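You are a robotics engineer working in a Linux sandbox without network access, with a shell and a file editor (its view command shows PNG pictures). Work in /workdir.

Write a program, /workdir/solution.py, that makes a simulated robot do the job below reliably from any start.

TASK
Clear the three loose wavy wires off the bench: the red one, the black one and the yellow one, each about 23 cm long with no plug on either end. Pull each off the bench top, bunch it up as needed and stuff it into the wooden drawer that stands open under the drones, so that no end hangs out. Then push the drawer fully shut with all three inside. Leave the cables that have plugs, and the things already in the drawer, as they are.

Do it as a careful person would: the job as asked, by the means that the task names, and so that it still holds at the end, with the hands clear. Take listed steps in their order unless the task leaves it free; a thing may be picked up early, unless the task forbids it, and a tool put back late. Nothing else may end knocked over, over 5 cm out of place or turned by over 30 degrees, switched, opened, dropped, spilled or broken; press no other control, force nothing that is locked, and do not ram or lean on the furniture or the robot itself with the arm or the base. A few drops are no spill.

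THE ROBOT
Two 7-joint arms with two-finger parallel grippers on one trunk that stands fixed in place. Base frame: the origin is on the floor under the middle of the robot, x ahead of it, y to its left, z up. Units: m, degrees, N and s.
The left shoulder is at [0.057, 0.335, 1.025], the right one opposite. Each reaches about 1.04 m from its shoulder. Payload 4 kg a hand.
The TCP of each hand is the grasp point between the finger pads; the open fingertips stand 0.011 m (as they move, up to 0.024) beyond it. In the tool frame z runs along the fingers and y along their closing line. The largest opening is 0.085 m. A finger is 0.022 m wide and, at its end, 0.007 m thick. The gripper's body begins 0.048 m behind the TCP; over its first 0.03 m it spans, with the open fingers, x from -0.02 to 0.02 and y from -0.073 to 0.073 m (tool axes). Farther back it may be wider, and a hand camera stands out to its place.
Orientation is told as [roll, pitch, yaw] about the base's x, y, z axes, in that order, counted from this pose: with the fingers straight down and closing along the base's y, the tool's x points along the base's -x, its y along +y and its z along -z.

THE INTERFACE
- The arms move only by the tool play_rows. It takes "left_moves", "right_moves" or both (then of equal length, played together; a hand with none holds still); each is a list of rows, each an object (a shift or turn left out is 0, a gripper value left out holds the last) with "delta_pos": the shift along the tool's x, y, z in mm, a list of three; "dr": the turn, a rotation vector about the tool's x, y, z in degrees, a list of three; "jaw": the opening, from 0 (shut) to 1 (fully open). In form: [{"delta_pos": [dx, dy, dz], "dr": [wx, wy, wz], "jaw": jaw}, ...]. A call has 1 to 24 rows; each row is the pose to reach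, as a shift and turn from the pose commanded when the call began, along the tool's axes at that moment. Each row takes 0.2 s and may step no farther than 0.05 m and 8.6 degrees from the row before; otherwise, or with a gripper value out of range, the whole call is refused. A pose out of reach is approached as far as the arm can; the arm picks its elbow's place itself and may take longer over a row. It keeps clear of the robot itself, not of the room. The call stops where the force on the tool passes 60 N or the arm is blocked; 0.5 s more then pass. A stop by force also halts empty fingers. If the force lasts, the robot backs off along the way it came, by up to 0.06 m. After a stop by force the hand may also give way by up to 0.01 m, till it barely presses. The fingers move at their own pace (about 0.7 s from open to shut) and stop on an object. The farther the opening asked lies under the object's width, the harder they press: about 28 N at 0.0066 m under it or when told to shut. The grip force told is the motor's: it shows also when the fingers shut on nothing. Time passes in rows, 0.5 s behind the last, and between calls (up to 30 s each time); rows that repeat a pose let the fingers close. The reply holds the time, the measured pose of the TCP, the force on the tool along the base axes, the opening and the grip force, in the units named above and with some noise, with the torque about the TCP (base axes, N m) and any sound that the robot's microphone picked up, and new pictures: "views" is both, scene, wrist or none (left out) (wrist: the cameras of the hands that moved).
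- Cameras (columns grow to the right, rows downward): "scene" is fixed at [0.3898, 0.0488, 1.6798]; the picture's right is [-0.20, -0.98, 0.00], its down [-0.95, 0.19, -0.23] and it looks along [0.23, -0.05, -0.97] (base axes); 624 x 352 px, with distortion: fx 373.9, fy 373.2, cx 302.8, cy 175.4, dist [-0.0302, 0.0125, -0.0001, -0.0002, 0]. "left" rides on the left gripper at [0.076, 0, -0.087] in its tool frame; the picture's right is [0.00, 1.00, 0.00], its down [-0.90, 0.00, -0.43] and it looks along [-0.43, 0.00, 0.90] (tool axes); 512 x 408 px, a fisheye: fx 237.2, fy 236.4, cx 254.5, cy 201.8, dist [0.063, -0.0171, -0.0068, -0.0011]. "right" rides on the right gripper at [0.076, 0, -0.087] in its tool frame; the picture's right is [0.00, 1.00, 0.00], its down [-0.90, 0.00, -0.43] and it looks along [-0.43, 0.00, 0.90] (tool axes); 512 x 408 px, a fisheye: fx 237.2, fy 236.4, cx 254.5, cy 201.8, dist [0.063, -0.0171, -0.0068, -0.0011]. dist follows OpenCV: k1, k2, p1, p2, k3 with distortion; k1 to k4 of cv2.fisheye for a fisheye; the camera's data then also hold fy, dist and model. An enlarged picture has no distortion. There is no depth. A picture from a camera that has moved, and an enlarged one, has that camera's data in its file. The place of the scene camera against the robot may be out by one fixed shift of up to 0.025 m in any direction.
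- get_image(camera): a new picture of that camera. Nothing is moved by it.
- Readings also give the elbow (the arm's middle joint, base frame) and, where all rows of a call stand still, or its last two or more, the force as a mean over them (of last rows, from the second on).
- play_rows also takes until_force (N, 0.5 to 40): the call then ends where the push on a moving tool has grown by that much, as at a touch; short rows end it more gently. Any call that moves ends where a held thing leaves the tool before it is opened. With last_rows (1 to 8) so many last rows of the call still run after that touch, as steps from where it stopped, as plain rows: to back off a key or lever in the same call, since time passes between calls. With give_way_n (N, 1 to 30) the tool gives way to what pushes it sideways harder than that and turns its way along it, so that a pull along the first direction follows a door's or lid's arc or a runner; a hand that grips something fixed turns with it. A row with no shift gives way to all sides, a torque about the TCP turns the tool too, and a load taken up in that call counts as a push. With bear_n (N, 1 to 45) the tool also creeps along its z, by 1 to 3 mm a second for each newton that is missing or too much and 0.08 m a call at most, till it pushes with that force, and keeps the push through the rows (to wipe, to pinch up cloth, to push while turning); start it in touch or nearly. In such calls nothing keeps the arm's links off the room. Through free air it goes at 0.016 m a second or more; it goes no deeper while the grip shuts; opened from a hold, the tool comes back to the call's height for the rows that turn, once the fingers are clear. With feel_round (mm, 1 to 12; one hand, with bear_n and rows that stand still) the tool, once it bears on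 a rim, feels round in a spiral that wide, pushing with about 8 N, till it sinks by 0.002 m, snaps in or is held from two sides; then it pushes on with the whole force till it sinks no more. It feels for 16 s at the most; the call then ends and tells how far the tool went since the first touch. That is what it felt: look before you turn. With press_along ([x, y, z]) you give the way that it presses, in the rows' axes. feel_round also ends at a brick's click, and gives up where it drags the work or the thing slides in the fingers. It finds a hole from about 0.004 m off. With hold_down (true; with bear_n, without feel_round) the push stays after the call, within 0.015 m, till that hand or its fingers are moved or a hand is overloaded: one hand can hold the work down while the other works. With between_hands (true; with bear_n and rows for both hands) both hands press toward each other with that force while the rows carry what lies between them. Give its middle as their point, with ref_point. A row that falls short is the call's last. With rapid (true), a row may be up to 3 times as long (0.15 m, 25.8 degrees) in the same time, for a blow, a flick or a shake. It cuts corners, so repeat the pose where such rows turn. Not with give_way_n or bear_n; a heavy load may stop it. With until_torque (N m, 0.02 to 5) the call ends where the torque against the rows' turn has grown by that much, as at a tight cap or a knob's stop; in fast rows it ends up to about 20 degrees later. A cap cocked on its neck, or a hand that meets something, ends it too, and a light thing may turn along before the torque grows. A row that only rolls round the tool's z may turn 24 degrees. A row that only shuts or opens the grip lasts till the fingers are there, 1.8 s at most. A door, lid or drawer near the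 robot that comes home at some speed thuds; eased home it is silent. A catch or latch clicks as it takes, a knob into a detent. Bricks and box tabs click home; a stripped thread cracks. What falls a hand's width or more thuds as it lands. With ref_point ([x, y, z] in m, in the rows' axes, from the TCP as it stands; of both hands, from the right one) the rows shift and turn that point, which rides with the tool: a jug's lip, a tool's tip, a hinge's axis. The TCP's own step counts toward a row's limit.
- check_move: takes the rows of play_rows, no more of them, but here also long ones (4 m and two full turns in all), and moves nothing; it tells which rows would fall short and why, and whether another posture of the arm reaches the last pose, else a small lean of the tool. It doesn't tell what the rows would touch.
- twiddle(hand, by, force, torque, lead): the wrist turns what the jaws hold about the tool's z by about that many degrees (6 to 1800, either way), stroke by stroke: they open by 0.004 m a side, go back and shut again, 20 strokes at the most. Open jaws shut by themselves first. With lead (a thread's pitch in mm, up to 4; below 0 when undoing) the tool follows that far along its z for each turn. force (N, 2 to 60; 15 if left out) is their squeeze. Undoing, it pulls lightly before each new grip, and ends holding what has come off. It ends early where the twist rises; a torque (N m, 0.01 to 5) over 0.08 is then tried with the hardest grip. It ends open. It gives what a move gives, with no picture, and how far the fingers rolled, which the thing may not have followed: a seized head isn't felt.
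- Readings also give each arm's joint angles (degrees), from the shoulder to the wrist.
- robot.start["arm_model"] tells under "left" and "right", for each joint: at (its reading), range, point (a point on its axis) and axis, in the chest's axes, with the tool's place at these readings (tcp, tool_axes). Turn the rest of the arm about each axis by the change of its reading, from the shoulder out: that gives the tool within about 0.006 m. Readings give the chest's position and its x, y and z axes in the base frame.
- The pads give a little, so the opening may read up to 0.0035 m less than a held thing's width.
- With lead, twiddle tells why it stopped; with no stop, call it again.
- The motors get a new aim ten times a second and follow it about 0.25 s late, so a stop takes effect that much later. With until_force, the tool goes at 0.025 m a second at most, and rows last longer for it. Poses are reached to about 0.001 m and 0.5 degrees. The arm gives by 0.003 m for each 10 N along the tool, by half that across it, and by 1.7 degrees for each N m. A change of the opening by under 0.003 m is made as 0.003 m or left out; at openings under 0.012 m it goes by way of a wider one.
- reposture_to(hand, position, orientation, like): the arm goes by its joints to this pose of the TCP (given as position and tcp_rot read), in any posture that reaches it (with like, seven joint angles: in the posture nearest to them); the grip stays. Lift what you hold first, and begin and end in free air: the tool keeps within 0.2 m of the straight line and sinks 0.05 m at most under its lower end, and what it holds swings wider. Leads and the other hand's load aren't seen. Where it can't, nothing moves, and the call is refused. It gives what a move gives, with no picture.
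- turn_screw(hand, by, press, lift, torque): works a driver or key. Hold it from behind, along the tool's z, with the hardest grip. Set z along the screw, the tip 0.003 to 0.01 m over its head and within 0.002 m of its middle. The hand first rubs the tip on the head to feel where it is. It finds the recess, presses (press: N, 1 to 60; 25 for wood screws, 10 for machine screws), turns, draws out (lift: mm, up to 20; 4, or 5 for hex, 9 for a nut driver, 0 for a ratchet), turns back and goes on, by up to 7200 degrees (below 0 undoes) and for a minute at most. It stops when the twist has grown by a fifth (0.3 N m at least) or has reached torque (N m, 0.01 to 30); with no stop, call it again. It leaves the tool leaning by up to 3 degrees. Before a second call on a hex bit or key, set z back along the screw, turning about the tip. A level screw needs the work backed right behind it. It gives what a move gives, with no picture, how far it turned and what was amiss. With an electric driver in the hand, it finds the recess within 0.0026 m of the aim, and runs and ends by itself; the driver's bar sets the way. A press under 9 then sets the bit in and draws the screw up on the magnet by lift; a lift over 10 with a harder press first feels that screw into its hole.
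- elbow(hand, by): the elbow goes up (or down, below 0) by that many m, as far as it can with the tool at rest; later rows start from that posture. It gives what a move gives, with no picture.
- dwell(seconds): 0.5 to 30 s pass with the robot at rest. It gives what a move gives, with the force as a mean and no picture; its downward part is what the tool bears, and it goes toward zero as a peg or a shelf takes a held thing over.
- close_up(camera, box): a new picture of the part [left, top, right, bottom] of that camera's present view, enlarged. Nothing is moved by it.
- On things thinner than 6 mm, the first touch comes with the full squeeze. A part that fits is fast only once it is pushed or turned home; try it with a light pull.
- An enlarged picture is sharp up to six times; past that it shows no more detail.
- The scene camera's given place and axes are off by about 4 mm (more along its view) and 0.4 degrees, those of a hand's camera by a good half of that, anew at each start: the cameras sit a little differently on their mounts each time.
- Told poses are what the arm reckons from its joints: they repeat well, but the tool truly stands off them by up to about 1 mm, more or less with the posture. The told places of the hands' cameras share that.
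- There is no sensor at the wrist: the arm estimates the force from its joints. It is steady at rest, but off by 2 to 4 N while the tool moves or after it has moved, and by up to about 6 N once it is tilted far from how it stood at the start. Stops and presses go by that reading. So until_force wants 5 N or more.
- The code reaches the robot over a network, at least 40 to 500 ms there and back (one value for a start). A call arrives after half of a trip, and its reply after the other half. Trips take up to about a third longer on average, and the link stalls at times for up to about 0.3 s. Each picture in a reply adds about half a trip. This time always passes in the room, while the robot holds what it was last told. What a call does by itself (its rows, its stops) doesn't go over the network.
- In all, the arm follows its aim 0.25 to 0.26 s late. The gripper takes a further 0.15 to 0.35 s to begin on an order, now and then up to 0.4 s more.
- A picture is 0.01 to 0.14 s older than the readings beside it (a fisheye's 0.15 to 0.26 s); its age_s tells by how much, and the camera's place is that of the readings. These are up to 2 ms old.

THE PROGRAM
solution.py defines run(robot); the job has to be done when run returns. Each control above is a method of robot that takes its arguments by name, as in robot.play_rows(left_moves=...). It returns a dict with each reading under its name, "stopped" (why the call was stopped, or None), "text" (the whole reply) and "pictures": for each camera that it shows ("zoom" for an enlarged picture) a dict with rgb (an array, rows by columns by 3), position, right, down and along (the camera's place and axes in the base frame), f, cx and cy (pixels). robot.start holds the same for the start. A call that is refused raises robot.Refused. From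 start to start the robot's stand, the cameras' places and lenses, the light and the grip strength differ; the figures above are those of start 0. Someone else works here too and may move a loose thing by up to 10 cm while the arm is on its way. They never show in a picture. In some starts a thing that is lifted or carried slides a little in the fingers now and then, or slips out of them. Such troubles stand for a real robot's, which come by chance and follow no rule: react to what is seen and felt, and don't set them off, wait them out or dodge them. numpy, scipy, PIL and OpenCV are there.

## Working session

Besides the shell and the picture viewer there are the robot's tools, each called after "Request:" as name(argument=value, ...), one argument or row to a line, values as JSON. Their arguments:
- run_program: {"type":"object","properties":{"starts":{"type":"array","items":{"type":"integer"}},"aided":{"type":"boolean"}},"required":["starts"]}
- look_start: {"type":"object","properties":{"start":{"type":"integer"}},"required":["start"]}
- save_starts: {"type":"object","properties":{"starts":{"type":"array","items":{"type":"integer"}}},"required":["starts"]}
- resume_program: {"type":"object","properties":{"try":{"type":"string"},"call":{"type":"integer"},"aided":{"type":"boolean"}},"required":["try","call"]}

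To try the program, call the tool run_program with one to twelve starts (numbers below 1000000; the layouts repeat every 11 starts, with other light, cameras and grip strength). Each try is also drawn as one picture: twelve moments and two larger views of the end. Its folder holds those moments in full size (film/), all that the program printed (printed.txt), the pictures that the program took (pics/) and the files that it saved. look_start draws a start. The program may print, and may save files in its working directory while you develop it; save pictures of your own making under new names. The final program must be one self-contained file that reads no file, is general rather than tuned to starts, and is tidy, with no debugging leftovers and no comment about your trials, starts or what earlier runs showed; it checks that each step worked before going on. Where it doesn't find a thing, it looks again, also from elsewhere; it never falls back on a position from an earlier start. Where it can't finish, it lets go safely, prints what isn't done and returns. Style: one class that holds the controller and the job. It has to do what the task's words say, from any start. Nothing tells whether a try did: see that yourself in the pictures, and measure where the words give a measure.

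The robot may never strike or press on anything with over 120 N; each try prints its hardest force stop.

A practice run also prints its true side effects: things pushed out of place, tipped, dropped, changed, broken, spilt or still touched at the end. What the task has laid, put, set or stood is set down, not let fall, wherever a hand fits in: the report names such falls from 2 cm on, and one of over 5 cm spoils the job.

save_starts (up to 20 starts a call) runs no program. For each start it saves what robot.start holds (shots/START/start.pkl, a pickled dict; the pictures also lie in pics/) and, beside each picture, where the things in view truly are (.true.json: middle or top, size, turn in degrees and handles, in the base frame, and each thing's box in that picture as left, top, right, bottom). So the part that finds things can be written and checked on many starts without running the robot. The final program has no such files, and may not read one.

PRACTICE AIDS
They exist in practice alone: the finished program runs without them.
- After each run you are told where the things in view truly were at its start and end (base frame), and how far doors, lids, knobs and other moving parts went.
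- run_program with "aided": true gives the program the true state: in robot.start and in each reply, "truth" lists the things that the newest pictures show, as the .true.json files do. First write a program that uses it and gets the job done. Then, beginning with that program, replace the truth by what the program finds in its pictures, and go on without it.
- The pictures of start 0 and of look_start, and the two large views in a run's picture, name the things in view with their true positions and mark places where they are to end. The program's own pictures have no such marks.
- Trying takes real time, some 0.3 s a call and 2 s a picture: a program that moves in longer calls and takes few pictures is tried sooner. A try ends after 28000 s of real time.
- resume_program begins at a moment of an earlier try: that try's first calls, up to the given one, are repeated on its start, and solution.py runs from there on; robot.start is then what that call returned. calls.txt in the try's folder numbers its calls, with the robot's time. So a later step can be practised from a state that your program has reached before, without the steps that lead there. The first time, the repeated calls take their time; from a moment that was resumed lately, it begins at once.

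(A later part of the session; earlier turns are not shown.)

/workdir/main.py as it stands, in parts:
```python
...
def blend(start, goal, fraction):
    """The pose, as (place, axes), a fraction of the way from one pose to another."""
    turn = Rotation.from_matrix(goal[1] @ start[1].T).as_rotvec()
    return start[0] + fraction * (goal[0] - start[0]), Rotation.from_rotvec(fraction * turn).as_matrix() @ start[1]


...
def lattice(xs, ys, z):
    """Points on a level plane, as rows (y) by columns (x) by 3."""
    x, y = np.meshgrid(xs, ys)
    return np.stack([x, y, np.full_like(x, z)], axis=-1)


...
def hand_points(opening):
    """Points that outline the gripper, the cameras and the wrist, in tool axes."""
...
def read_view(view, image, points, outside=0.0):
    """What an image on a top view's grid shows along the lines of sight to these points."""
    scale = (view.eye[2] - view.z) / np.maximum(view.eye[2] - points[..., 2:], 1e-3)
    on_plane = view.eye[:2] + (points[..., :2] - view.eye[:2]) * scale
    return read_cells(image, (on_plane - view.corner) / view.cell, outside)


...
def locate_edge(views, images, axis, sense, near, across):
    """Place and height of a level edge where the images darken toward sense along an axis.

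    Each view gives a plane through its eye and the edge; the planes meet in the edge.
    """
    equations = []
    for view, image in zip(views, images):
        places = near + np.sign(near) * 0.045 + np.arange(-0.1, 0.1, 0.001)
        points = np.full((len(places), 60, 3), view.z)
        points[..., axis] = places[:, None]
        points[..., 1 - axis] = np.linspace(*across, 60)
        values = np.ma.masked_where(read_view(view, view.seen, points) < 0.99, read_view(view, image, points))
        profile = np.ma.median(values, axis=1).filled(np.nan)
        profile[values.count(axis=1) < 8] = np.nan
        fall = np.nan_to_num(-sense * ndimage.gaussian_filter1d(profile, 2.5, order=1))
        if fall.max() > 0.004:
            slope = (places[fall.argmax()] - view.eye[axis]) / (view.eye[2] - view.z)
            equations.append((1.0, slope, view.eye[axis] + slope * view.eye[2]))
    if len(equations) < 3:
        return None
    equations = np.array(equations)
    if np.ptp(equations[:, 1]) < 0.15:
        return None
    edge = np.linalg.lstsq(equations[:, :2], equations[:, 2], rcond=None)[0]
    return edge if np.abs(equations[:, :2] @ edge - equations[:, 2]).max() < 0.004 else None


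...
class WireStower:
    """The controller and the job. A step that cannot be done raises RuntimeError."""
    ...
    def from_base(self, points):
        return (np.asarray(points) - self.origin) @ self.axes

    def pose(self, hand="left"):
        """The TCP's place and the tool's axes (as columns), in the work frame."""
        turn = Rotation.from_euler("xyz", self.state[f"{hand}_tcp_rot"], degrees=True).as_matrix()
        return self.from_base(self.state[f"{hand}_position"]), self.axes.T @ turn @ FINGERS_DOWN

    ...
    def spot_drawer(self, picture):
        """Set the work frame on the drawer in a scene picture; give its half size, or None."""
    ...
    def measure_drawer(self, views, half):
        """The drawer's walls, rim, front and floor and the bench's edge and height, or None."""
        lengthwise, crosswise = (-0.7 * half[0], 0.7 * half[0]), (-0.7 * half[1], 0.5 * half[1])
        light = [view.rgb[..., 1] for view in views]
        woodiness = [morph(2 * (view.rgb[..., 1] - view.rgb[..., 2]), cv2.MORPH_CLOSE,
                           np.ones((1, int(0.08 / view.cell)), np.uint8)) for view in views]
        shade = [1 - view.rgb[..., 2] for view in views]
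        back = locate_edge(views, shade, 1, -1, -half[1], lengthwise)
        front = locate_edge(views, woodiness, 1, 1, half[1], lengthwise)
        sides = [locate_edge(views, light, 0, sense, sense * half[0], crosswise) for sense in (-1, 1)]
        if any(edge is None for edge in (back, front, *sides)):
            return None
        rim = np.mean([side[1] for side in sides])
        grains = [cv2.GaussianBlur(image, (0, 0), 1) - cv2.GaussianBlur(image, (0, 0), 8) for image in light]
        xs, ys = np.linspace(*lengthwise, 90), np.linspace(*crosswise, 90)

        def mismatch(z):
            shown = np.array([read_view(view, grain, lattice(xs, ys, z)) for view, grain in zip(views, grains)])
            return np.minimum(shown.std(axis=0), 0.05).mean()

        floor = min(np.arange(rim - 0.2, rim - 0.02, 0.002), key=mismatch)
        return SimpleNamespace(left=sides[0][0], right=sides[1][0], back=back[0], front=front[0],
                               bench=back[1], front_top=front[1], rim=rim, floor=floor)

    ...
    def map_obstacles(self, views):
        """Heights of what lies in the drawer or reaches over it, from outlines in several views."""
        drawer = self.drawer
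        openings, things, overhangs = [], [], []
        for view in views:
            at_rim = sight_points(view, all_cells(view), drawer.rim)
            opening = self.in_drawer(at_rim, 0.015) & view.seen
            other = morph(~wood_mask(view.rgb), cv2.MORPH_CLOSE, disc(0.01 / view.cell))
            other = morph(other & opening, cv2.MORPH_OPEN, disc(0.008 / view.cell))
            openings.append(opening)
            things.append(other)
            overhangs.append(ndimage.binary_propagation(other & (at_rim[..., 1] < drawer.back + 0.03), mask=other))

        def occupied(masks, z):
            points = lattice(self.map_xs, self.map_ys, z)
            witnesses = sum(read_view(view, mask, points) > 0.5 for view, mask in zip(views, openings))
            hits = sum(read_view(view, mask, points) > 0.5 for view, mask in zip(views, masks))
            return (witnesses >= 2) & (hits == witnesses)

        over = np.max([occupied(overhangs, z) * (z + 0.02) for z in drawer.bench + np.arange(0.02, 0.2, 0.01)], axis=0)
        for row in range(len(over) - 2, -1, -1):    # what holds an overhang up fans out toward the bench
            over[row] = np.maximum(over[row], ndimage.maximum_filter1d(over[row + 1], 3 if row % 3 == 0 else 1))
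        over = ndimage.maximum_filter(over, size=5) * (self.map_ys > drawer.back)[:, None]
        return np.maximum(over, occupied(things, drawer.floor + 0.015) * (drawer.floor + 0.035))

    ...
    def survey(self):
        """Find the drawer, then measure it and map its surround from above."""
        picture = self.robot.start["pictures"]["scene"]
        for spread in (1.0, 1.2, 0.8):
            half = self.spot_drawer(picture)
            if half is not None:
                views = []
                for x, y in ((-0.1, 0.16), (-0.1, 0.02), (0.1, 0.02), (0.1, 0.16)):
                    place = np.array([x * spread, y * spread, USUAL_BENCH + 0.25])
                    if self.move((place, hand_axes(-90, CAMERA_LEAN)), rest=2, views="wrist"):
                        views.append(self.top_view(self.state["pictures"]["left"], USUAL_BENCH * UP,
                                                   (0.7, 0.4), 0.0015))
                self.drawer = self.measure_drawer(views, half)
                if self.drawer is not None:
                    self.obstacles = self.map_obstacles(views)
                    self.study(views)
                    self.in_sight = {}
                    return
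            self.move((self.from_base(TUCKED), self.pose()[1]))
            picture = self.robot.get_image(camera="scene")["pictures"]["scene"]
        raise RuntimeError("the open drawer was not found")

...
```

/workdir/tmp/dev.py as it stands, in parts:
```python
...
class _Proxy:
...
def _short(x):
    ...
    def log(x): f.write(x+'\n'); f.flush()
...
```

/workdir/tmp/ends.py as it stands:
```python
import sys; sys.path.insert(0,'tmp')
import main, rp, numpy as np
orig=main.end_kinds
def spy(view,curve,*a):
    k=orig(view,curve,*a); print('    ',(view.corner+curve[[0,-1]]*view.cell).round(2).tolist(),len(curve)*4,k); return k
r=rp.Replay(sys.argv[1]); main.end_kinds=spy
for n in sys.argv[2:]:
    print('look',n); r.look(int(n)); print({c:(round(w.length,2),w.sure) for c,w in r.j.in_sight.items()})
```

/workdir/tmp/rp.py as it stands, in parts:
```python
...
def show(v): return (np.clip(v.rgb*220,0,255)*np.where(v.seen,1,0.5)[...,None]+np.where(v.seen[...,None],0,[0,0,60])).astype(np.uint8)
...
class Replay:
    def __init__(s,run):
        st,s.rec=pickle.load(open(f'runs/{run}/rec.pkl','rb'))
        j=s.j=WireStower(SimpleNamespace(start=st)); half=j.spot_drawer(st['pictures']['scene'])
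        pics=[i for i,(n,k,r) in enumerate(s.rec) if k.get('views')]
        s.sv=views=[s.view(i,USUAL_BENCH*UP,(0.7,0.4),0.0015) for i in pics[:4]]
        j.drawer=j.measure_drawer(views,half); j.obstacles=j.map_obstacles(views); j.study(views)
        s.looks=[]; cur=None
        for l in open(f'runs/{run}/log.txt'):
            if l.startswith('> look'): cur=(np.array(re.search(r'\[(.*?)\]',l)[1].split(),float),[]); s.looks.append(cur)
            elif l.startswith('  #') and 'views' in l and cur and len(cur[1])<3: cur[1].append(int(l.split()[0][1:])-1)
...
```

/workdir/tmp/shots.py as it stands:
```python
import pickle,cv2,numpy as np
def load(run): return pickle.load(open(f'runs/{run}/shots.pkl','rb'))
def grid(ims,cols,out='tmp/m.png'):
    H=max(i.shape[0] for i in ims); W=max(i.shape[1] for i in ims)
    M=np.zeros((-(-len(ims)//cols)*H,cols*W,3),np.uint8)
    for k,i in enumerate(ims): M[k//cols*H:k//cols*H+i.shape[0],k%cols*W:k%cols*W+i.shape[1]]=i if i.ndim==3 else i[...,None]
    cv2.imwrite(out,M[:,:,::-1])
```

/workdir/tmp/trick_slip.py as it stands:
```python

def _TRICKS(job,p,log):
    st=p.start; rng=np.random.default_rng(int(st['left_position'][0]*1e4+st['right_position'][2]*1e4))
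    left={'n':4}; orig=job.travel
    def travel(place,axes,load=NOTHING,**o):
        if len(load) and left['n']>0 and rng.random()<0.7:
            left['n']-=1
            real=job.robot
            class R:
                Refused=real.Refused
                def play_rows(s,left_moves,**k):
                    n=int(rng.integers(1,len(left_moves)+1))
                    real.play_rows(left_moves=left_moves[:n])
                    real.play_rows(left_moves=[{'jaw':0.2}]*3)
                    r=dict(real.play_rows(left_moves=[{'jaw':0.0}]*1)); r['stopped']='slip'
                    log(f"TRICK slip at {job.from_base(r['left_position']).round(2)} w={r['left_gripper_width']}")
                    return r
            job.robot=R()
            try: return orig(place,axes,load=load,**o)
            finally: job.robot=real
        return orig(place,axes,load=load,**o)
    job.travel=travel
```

View /workdir/tmp/m.png

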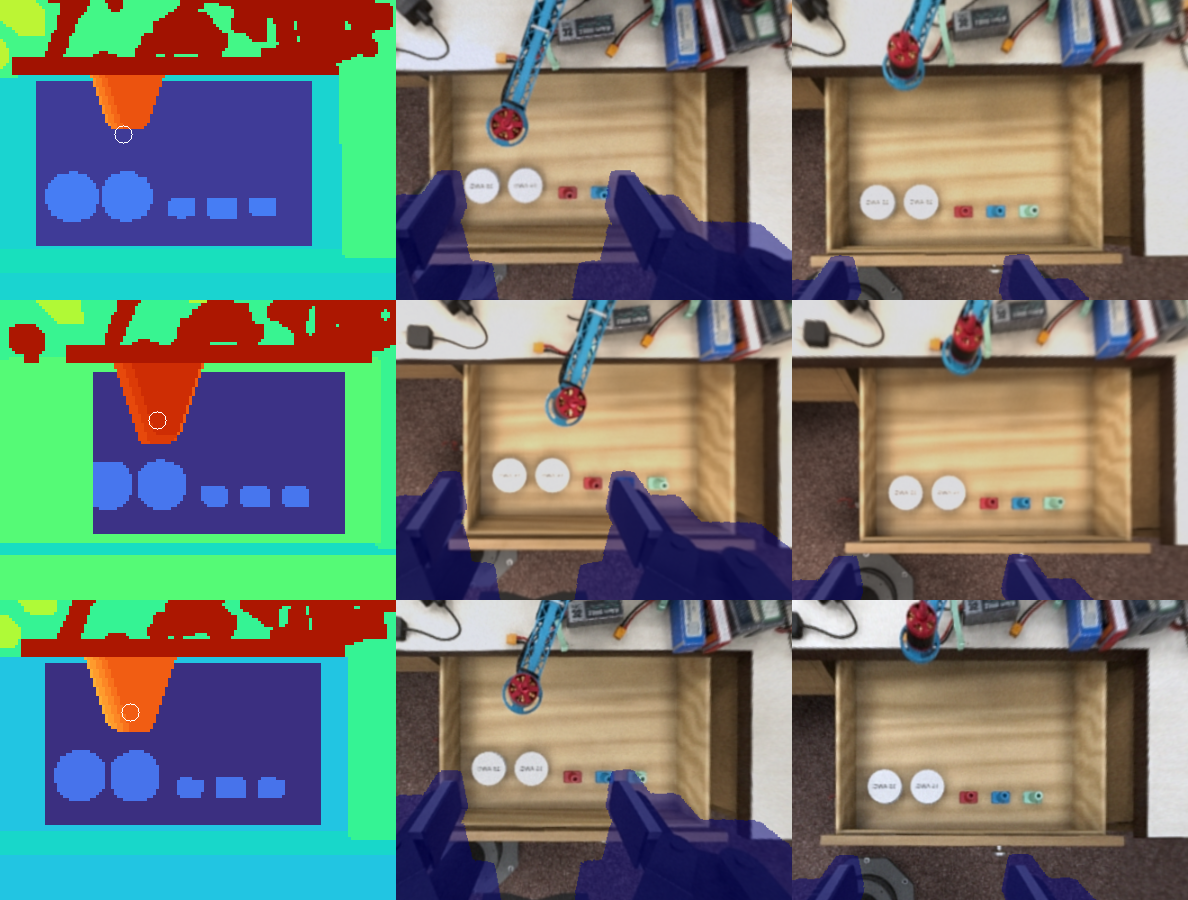

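```bash
cd /workdir && cat > tmp/edge.py <<'E'
import sys; sys.path.insert(0,'tmp')
from rp import *
import main
run=sys.argv[1]
st,rec=pickle.load(open(f'runs/{run}/rec.pkl','rb'))
r=Replay(run); j=r.j; half=j.spot_drawer(st['pictures']['scene']); print(half)
for sense in (-1,1):
  for view in r.sv:
    image=view.rgb[...,1]; near=sense*half[0]
    places = near + np.sign(near) * 0.045 + np.arange(-0.1, 0.1, 0.001)
    points = np.full((len(places), 60, 3), view.z); points[..., 0] = places[:, None]; points[..., 1] = np.linspace(-0.7*half[1],0.5*half[1], 60)
    values = np.ma.masked_where(read_view(view, view.seen, points) < 0.99, read_view(view, image, points))
    profile = np.ma.median(values, axis=1).filled(np.nan); profile[values.count(axis=1) < 8] = np.nan
    fall = np.nan_to_num(-sense * ndimage.gaussian_filter1d(profile, 2.5, order=1))
    pk=[i for i in range(1,199) if fall[i]>fall[i-1] and fall[i]>=fall[i+1] and fall[i]>0.006]
    print(sense,view.eye,[(round(places[i],3).item(),round(fall[i],3).item()) for i in pk])
E
python3 tmp/edge.py 012_start42; grep -h measure_drawer runs/0{08,09,10,11,12}*/log.txt | python3 -c "
import sys,re
for l in sys.stdin:
    d={k:float(v) for k,v in re.findall(r'(\w+)=(\S+)',l)}
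    print('w%.3f d%.3f b%.3f top%.3f rim%.3f fl%.3f c%.3f'%(d['right']-d['left'],d['front']-d['back'],d['bench'],d['front_top']-d['bench'],d['rim']-d['bench'],d['floor']-d['bench'],(d['right']+d['left'])/2))
"
```

```text
[0.261 0.169]
-1 [-0.101  0.129  1.111] [(-0.402, 0.007000000216066837), (-0.22, 0.08299999684095383)]
-1 [-0.1   -0.012  1.11 ] [(-0.22, 0.08100000023841858)]
-1 [ 0.1   -0.012  1.111] []
-1 [0.099 0.128 1.111] [(-0.27, 0.012000000104308128)]
1 [-0.101  0.129  1.111] [(0.233, 0.057999998331069946), (0.28, 0.01600000075995922)]
1 [-0.1   -0.012  1.11 ] [(0.233, 0.057999998331069946), (0.28, 0.014999999664723873)]
1 [ 0.1   -0.012  1.111] [(0.212, 0.008999999612569809), (0.249, 0.0820000022649765), (0.288, 0.02500000037252903)]
1 [0.099 0.128 1.111] [(0.211, 0.007000000216066837), (0.249, 0.07800000160932541), (0.288, 0.02500000037252903)]
w0.491 d0.325 b0.751 top-0.026 rim-0.037 fl-0.121 c-0.019
w0.491 d0.326 b0.754 top-0.025 rim-0.037 fl-0.123 c-0.037
w0.489 d0.326 b0.758 top-0.024 rim-0.036 fl-0.120 c-0.041
w0.490 d0.327 b0.756 top-0.025 rim-0.036 fl-0.122 c0.000
w0.490 d0.324 b0.760 top-0.030 rim-0.041 fl-0.125 c-0.002
w0.491 d0.325 b0.765 top-0.034 rim-0.042 fl-0.126 c-0.047
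w0.491 d0.324 b0.762 top-0.024 rim-0.038 fl-0.122 c-0.035
w0.493 d0.326 b0.751 top-0.026 rim-0.039 fl-0.123 c-0.030
w0.490 d0.325 b0.755 top-0.025 rim-0.038 fl-0.122 c-0.042
w0.492 d0.323 b0.759 top-0.027 rim-0.042 fl-0.124 c-0.034
w0.493 d0.326 b0.758 top-0.030 rim-0.043 fl-0.125 c-0.023
w0.493 d0.326 b0.756 top-0.025 rim-0.039 fl-0.121 c-0.027
w0.493 d0.324 b0.758 top-0.030 rim-0.042 fl-0.124 c-0.023
w0.492 d0.326 b0.759 top-0.025 rim-0.039 fl-0.123 c-0.014
w0.491 d0.324 b0.756 top-0.024 rim-0.039 fl-0.123 c-0.041
w0.489 d0.326 b0.760 top-0.025 rim-0.036 fl-0.122 c-0.031
w0.491 d0.324 b0.753 top-0.028 rim-0.041 fl-0.123 c-0.029
w0.492 d0.326 b0.758 top-0.027 rim-0.039 fl-0.123 c-0.041
w0.494 d0.326 b0.750 top-0.023 rim-0.038 fl-0.122 c-0.022
w0.492 d0.327 b0.761 top-0.024 rim-0.038 fl-0.122 c-0.006
w0.492 d0.326 b0.758 top-0.031 rim-0.040 fl-0.126 c-0.046
w0.492 d0.325 b0.764 top-0.029 rim-0.041 fl-0.125 c-0.045
w0.491 d0.326 b0.764 top-0.027 rim-0.038 fl-0.124 c-0.042
w0.493 d0.325 b0.758 top-0.026 rim-0.041 fl-0.123 c-0.025
w0.492 d0.324 b0.758 top-0.029 rim-0.041 fl-0.123 c-0.028
w0.491 d0.327 b0.753 top-0.026 rim-0.039 fl-0.123 c-0.031
w0.458 d0.323 b0.759 top-0.025 rim0.012 fl-0.122 c0.033
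```

```bash
cd /workdir && python3 - <<'E'
import sys; sys.path.insert(0,'tmp')
from rp import *
ims=[]
for run in ('012_start42','012_start40'):
    r=Replay(run)
    for k in (2,3):
        v=r.sv[k]; a=show(v); c=lambda x,y:(int((x-v.corner[0])/v.cell),int((y-v.corner[1])/v.cell))
        (x0,y0),(x1,y1)=c(-0.45,-0.22),c(0.35,0.22); ims.append(a[y0:y1,x0:x1])
S.grid(ims,2)
E
```

```text
(no output)
```

View /workdir/tmp/m.png

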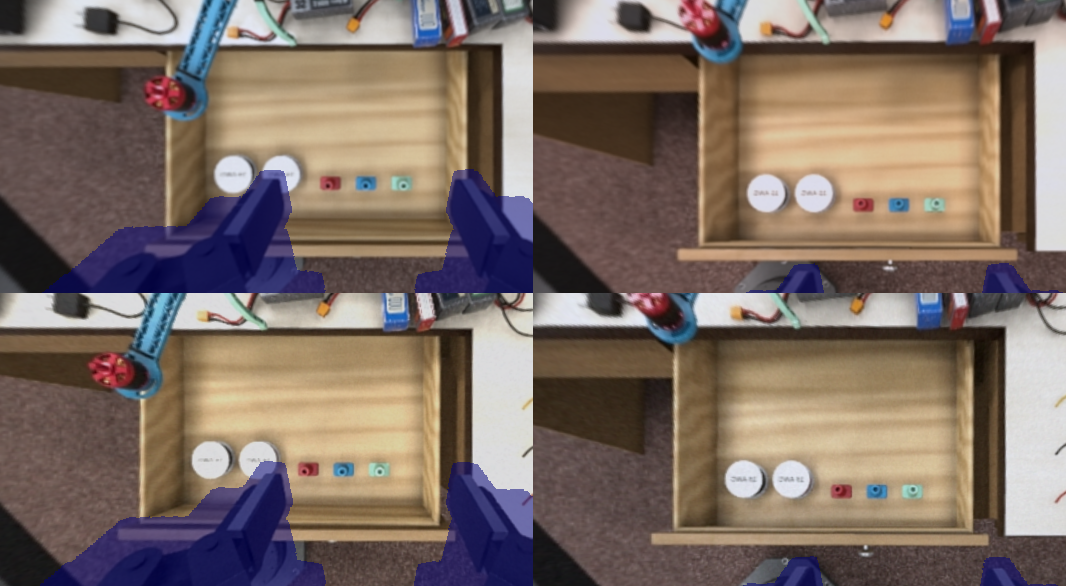

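```bash
cd /workdir && python3 tmp/ends.py 012_start42 1 | grep -v "\-0.[01][0-9]\]"; python3 tmp/ends.py 012_start39 1 | grep -v "\-0.[01][0-9]\]"; python3 tmp/rp.py 012_start42:1:1 012_start39:1:1 >/dev/null; grep -n -E 'TRICK|thud' runs/012_start39/log.txt | cut -c1-120
```

```text
look 1
     [[0.6, 0.15], [0.37, 0.17]] 260 ['unclear', 'unclear']
     [[0.37, 0.03], [0.6, 0.03]] 256 ['bare', 'bare']
     [[0.45, 0.16], [0.5, 0.16]] 48 ['unclear', 'unclear']
     [[0.6, 0.15], [0.37, 0.17]] 260 ['unclear', 'unclear']
     [[0.6, 0.03], [0.37, 0.03]] 256 ['bare', 'hidden']
     [[0.6, 0.15], [0.37, 0.17]] 256 ['unclear', 'hidden']
     [[0.6, 0.03], [0.37, 0.04]] 256 ['bare', 'bare']
     [[0.3, 0.01], [0.3, 0.07]] 64 ['unclear', 'unclear']
{'black': (np.float64(0.25), True), 'yellow': (np.float64(0.26), True)}
look 1
     [[0.56, 0.04], [0.33, 0.05]] 256 ['bare', 'bare']
     [[0.56, 0.04], [0.33, 0.05]] 256 ['bare', 'hidden']
     [[0.56, 0.04], [0.33, 0.05]] 256 ['bare', 'bare']
{'black': (np.float64(0.26), True), 'yellow': (np.float64(0.25), True)}
20:TRICK move red by [0.   0.04] turn 0
32:TRICK end
99:TRICK move black by [-0.09 -0.03] turn 10
111:TRICK end
```

View /workdir/tmp/m.png

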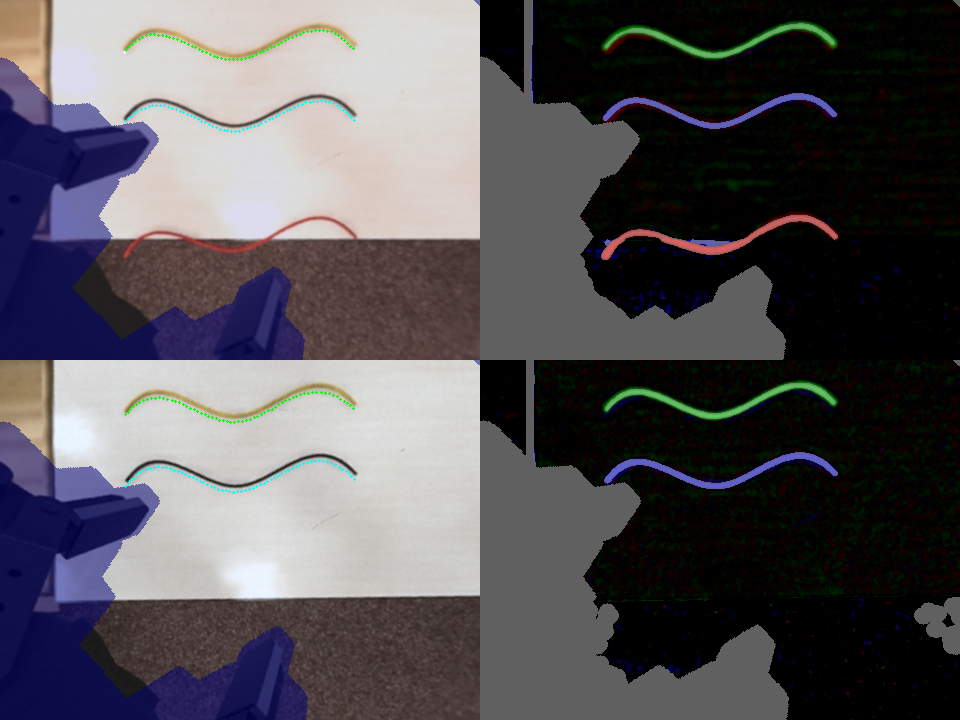

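```bash
cd /workdir && python3 - <<'E'
s=open('main.py').read()
def rep(a,b):
    global s
    assert s.count(a)==1,(s.count(a),a)
    s=s.replace(a,b)
rep('''        places = near + np.sign(near) * 0.045 + np.arange(-0.1, 0.1, 0.001)
''','''        places = near + np.sign(near) * 0.02 + np.arange(-0.125, 0.125, 0.001)
''')
rep('''    equations = []
    for view, image in zip(views, images):''','''    equations, contrasts = [], []
    for view, image in zip(views, images):''')
rep('''        if fall.max() > 0.004:
            slope = (places[fall.argmax()] - view.eye[axis]) / (view.eye[2] - view.z)
            equations.append((1.0, slope, view.eye[axis] + slope * view.eye[2]))
    if len(equations) < 3:
        return None
    equations = np.array(equations)
    if np.ptp(equations[:, 1]) < 0.15:
        return None
''','''        slope = (places[fall.argmax()] - view.eye[axis]) / (view.eye[2] - view.z)
        equations.append((1.0, slope, view.eye[axis] + slope * view.eye[2]))
        contrasts.append(fall.max())
    equations = np.array(equations)[np.array(contrasts) > 0.3 * max(contrasts + [0.015])]
    if len(equations) < 3 or np.ptp(equations[:, 1]) < 0.15:
        return None
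''')
rep('''        rim = np.mean([side[1] for side in sides])
''','''        rim = np.mean([side[1] for side in sides])
        if abs(sides[0][1] - sides[1][1]) > 0.025 or rim > back[1]:
            return None
''')
rep('''            return (witnesses >= 2) & (hits == witnesses)
''','''            return (witnesses > 0) & (hits == witnesses)
''')
rep('''((-0.1, 0.16), (-0.1, 0.02), (0.1, 0.02), (0.1, 0.16))''','''((-0.1, 0.16), (-0.1, 0.02), (0.0, 0.02), (0.1, 0.02), (0.1, 0.16))''')
open('main.py','w').write(s)
s=open('tmp/rp.py').read()
rep('''for i in pics[:4]]''','''for i in pics[:open(f'runs/{run}/log.txt').read().split('measure_drawer')[0].count('wrist')]]''')
open('tmp/rp.py','w').write(s)
E
cat > tmp/surv.py <<'E'
import sys,glob,os; sys.path.insert(0,'tmp')
from rp import *
import main
from multiprocessing import Pool
cv2.setNumThreads(1)
def one(run):
    edges=[]; orig=main.locate_edge
    def spy(*a): e=orig(*a); edges.append(e); return e
    main.locate_edge=spy; main.WireStower.study=lambda s,v:None
    try: r=Replay(run)
    except Exception as e: return f'{run} FAIL {edges}'
    finally: main.locate_edge=orig
    j=r.j; d=j.drawer; cx=(d.left+d.right)/2
    for m in ([0.648,-0.154],[0.612,-0.119],[0.612,-0.19]):
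        q=j.from_base([*m,0.908])
        if abs(q[0]-cx+0.083)<0.02 and abs(q[1]-d.back-0.105)<0.03: break
    P=lattice(j.map_xs,j.map_ys,0.0); free=(j.obstacles<0.9)&(P[...,1]>d.back+0.01)
    margin=np.linalg.norm((P-q)[...,:2],axis=-1)[free].min()
    big=j.obstacles>0.77
    # true clearance of the recorded poses from the motor
    H=hand_points(0.03); best=1
    prev=None
    for n,k,s in r.rec:
        if 'left_position' not in s: continue
        j.state=s; cur=j.pose()
        for f in ([1] if prev is None or np.linalg.norm((cur[0]-prev[0])[:2])>0.02 else np.linspace(0,1,12)):
            p,ax=cur if prev is None else blend(prev,cur,f)
            W=p+H@ax.T; dd=np.hypot(np.linalg.norm((W-q)[:,:2],axis=1),np.maximum(np.abs(W[:,2]-0.89)-0.035,0)); best=min(best,dd.min())
        prev=cur
    return f"{run} w{d.right-d.left:.3f} b{d.bench:.3f} rim{d.rim-d.bench:.3f} drim{edges[2][1]-edges[3][1]:+.3f} margin{margin:.3f} top{j.obstacles.max():.2f} area{big.sum()} small{((j.obstacles>0)&~big).sum()} clear{best:.3f}"
if __name__=='__main__':
    runs=[os.path.basename(d) for d in sorted(glob.glob('runs/'+(sys.argv[1] if len(sys.argv)>1 else '0')+'*')) if int(os.path.basename(d)[:3])>=8 and os.path.exists(d+'/rec.pkl')]
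    with Pool(2) as p: print('\n'.join(p.map(one,runs,1)))
E
OMP_NUM_THREADS=1 python3 tmp/surv.py
```

```text
008_start16 w0.491 b0.751 rim-0.037 drim+0.001 margin0.033 top0.96 area540 small447 clear0.045
008_start17 w0.491 b0.754 rim-0.036 drim+0.004 margin0.034 top0.96 area553 small444 clear0.038
008_start18 w0.489 b0.758 rim-0.035 drim-0.005 margin0.030 top0.97 area571 small448 clear0.038
009_start19 w0.490 b0.756 rim-0.036 drim-0.003 margin0.035 top0.97 area536 small450 clear0.048
009_start20 w0.491 b0.760 rim-0.041 drim+0.000 margin0.029 top0.97 area529 small447 clear0.041
009_start21 w0.491 b0.765 rim-0.042 drim+0.000 margin0.030 top0.97 area584 small456 clear0.040
009_start22 w0.491 b0.762 rim-0.038 drim+0.001 margin0.034 top0.97 area549 small469 clear0.039
009_start23 w0.493 b0.751 rim-0.039 drim-0.004 margin0.035 top0.96 area543 small468 clear0.042
009_start24 w0.491 b0.755 rim-0.038 drim-0.002 margin0.036 top0.97 area570 small449 clear0.048
010_start25 w0.492 b0.759 rim-0.042 drim-0.001 margin0.037 top0.97 area594 small435 clear0.042
010_start26 w0.491 b0.758 rim-0.041 drim-0.005 margin0.033 top0.97 area530 small425 clear0.035
010_start27 w0.493 b0.756 rim-0.040 drim-0.002 margin0.033 top0.97 area552 small433 clear0.048
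010_start28 w0.493 b0.758 rim-0.042 drim-0.001 margin0.033 top0.97 area540 small462 clear0.040
010_start29 w0.492 b0.759 rim-0.039 drim-0.004 margin0.034 top0.97 area569 small457 clear0.046
010_start30 w0.491 b0.756 rim-0.040 drim-0.002 margin0.034 top0.97 area567 small444 clear0.006
011_start31 w0.490 b0.760 rim-0.036 drim+0.002 margin0.032 top0.97 area585 small460 clear0.051
011_start32 w0.492 b0.753 rim-0.041 drim+0.003 margin0.030 top0.96 area518 small478 clear0.040
011_start33 w0.492 b0.758 rim-0.038 drim-0.001 margin0.033 top0.97 area553 small459 clear0.043
011_start34 w0.494 b0.750 rim-0.038 drim-0.001 margin0.031 top0.96 area527 small470 clear0.046
011_start35 w0.492 b0.761 rim-0.038 drim-0.003 margin0.034 top0.97 area547 small420 clear0.070
011_start36 w0.492 b0.758 rim-0.040 drim+0.001 margin0.029 top0.97 area562 small467 clear0.045
012_start37 w0.492 b0.764 rim-0.041 drim-0.002 margin0.034 top0.97 area584 small460 clear0.002
012_start38 w0.491 b0.764 rim-0.037 drim-0.001 margin0.030 top0.97 area576 small431 clear0.008
012_start39 w0.493 b0.758 rim-0.040 drim-0.004 margin0.035 top0.97 area545 small447 clear0.048
012_start40 w0.492 b0.758 rim-0.041 drim-0.002 margin0.035 top0.97 area559 small438 clear0.041
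012_start41 w0.492 b0.753 rim-0.038 drim+0.002 margin0.035 top0.96 area647 small441 clear0.040
012_start42 w0.493 b0.759 rim-0.041 drim-0.002 margin0.033 top0.97 area564 small423 clear0.042
```

```bash
cd /workdir && sed -i 's/over = ndimage.maximum_filter(over, size=5) \*/over = ndimage.maximum_filter(over, footprint=disc(0.045 \/ MAP_CELL)) */' main.py && grep -n 'footprint=disc' main.py && cat > tmp/trick_retry.py <<'E'

_T0=_TRICKS
def _TRICKS(job,p,log):
    if _T0: _T0(job,p,log)
    n={'n':int(p.start['left_position'][0]*1e4)%3}; orig=job.measure_drawer
    def measure(*a):
        if n['n']>0: n['n']-=1; log('TRICK survey fails '+_short(WireStower.measure_drawer(job,*a))[-60:]); return None
        return orig(*a)
    job.measure_drawer=measure
E
cat main.py tmp/dev.py tmp/trick_slip.py tmp/trick_retry.py > solution.py && python3 -c "import solution"
```

```text
551:        over = ndimage.maximum_filter(over, footprint=disc(0.045 / MAP_CELL)) * (self.map_ys > drawer.back)[:, None]
```

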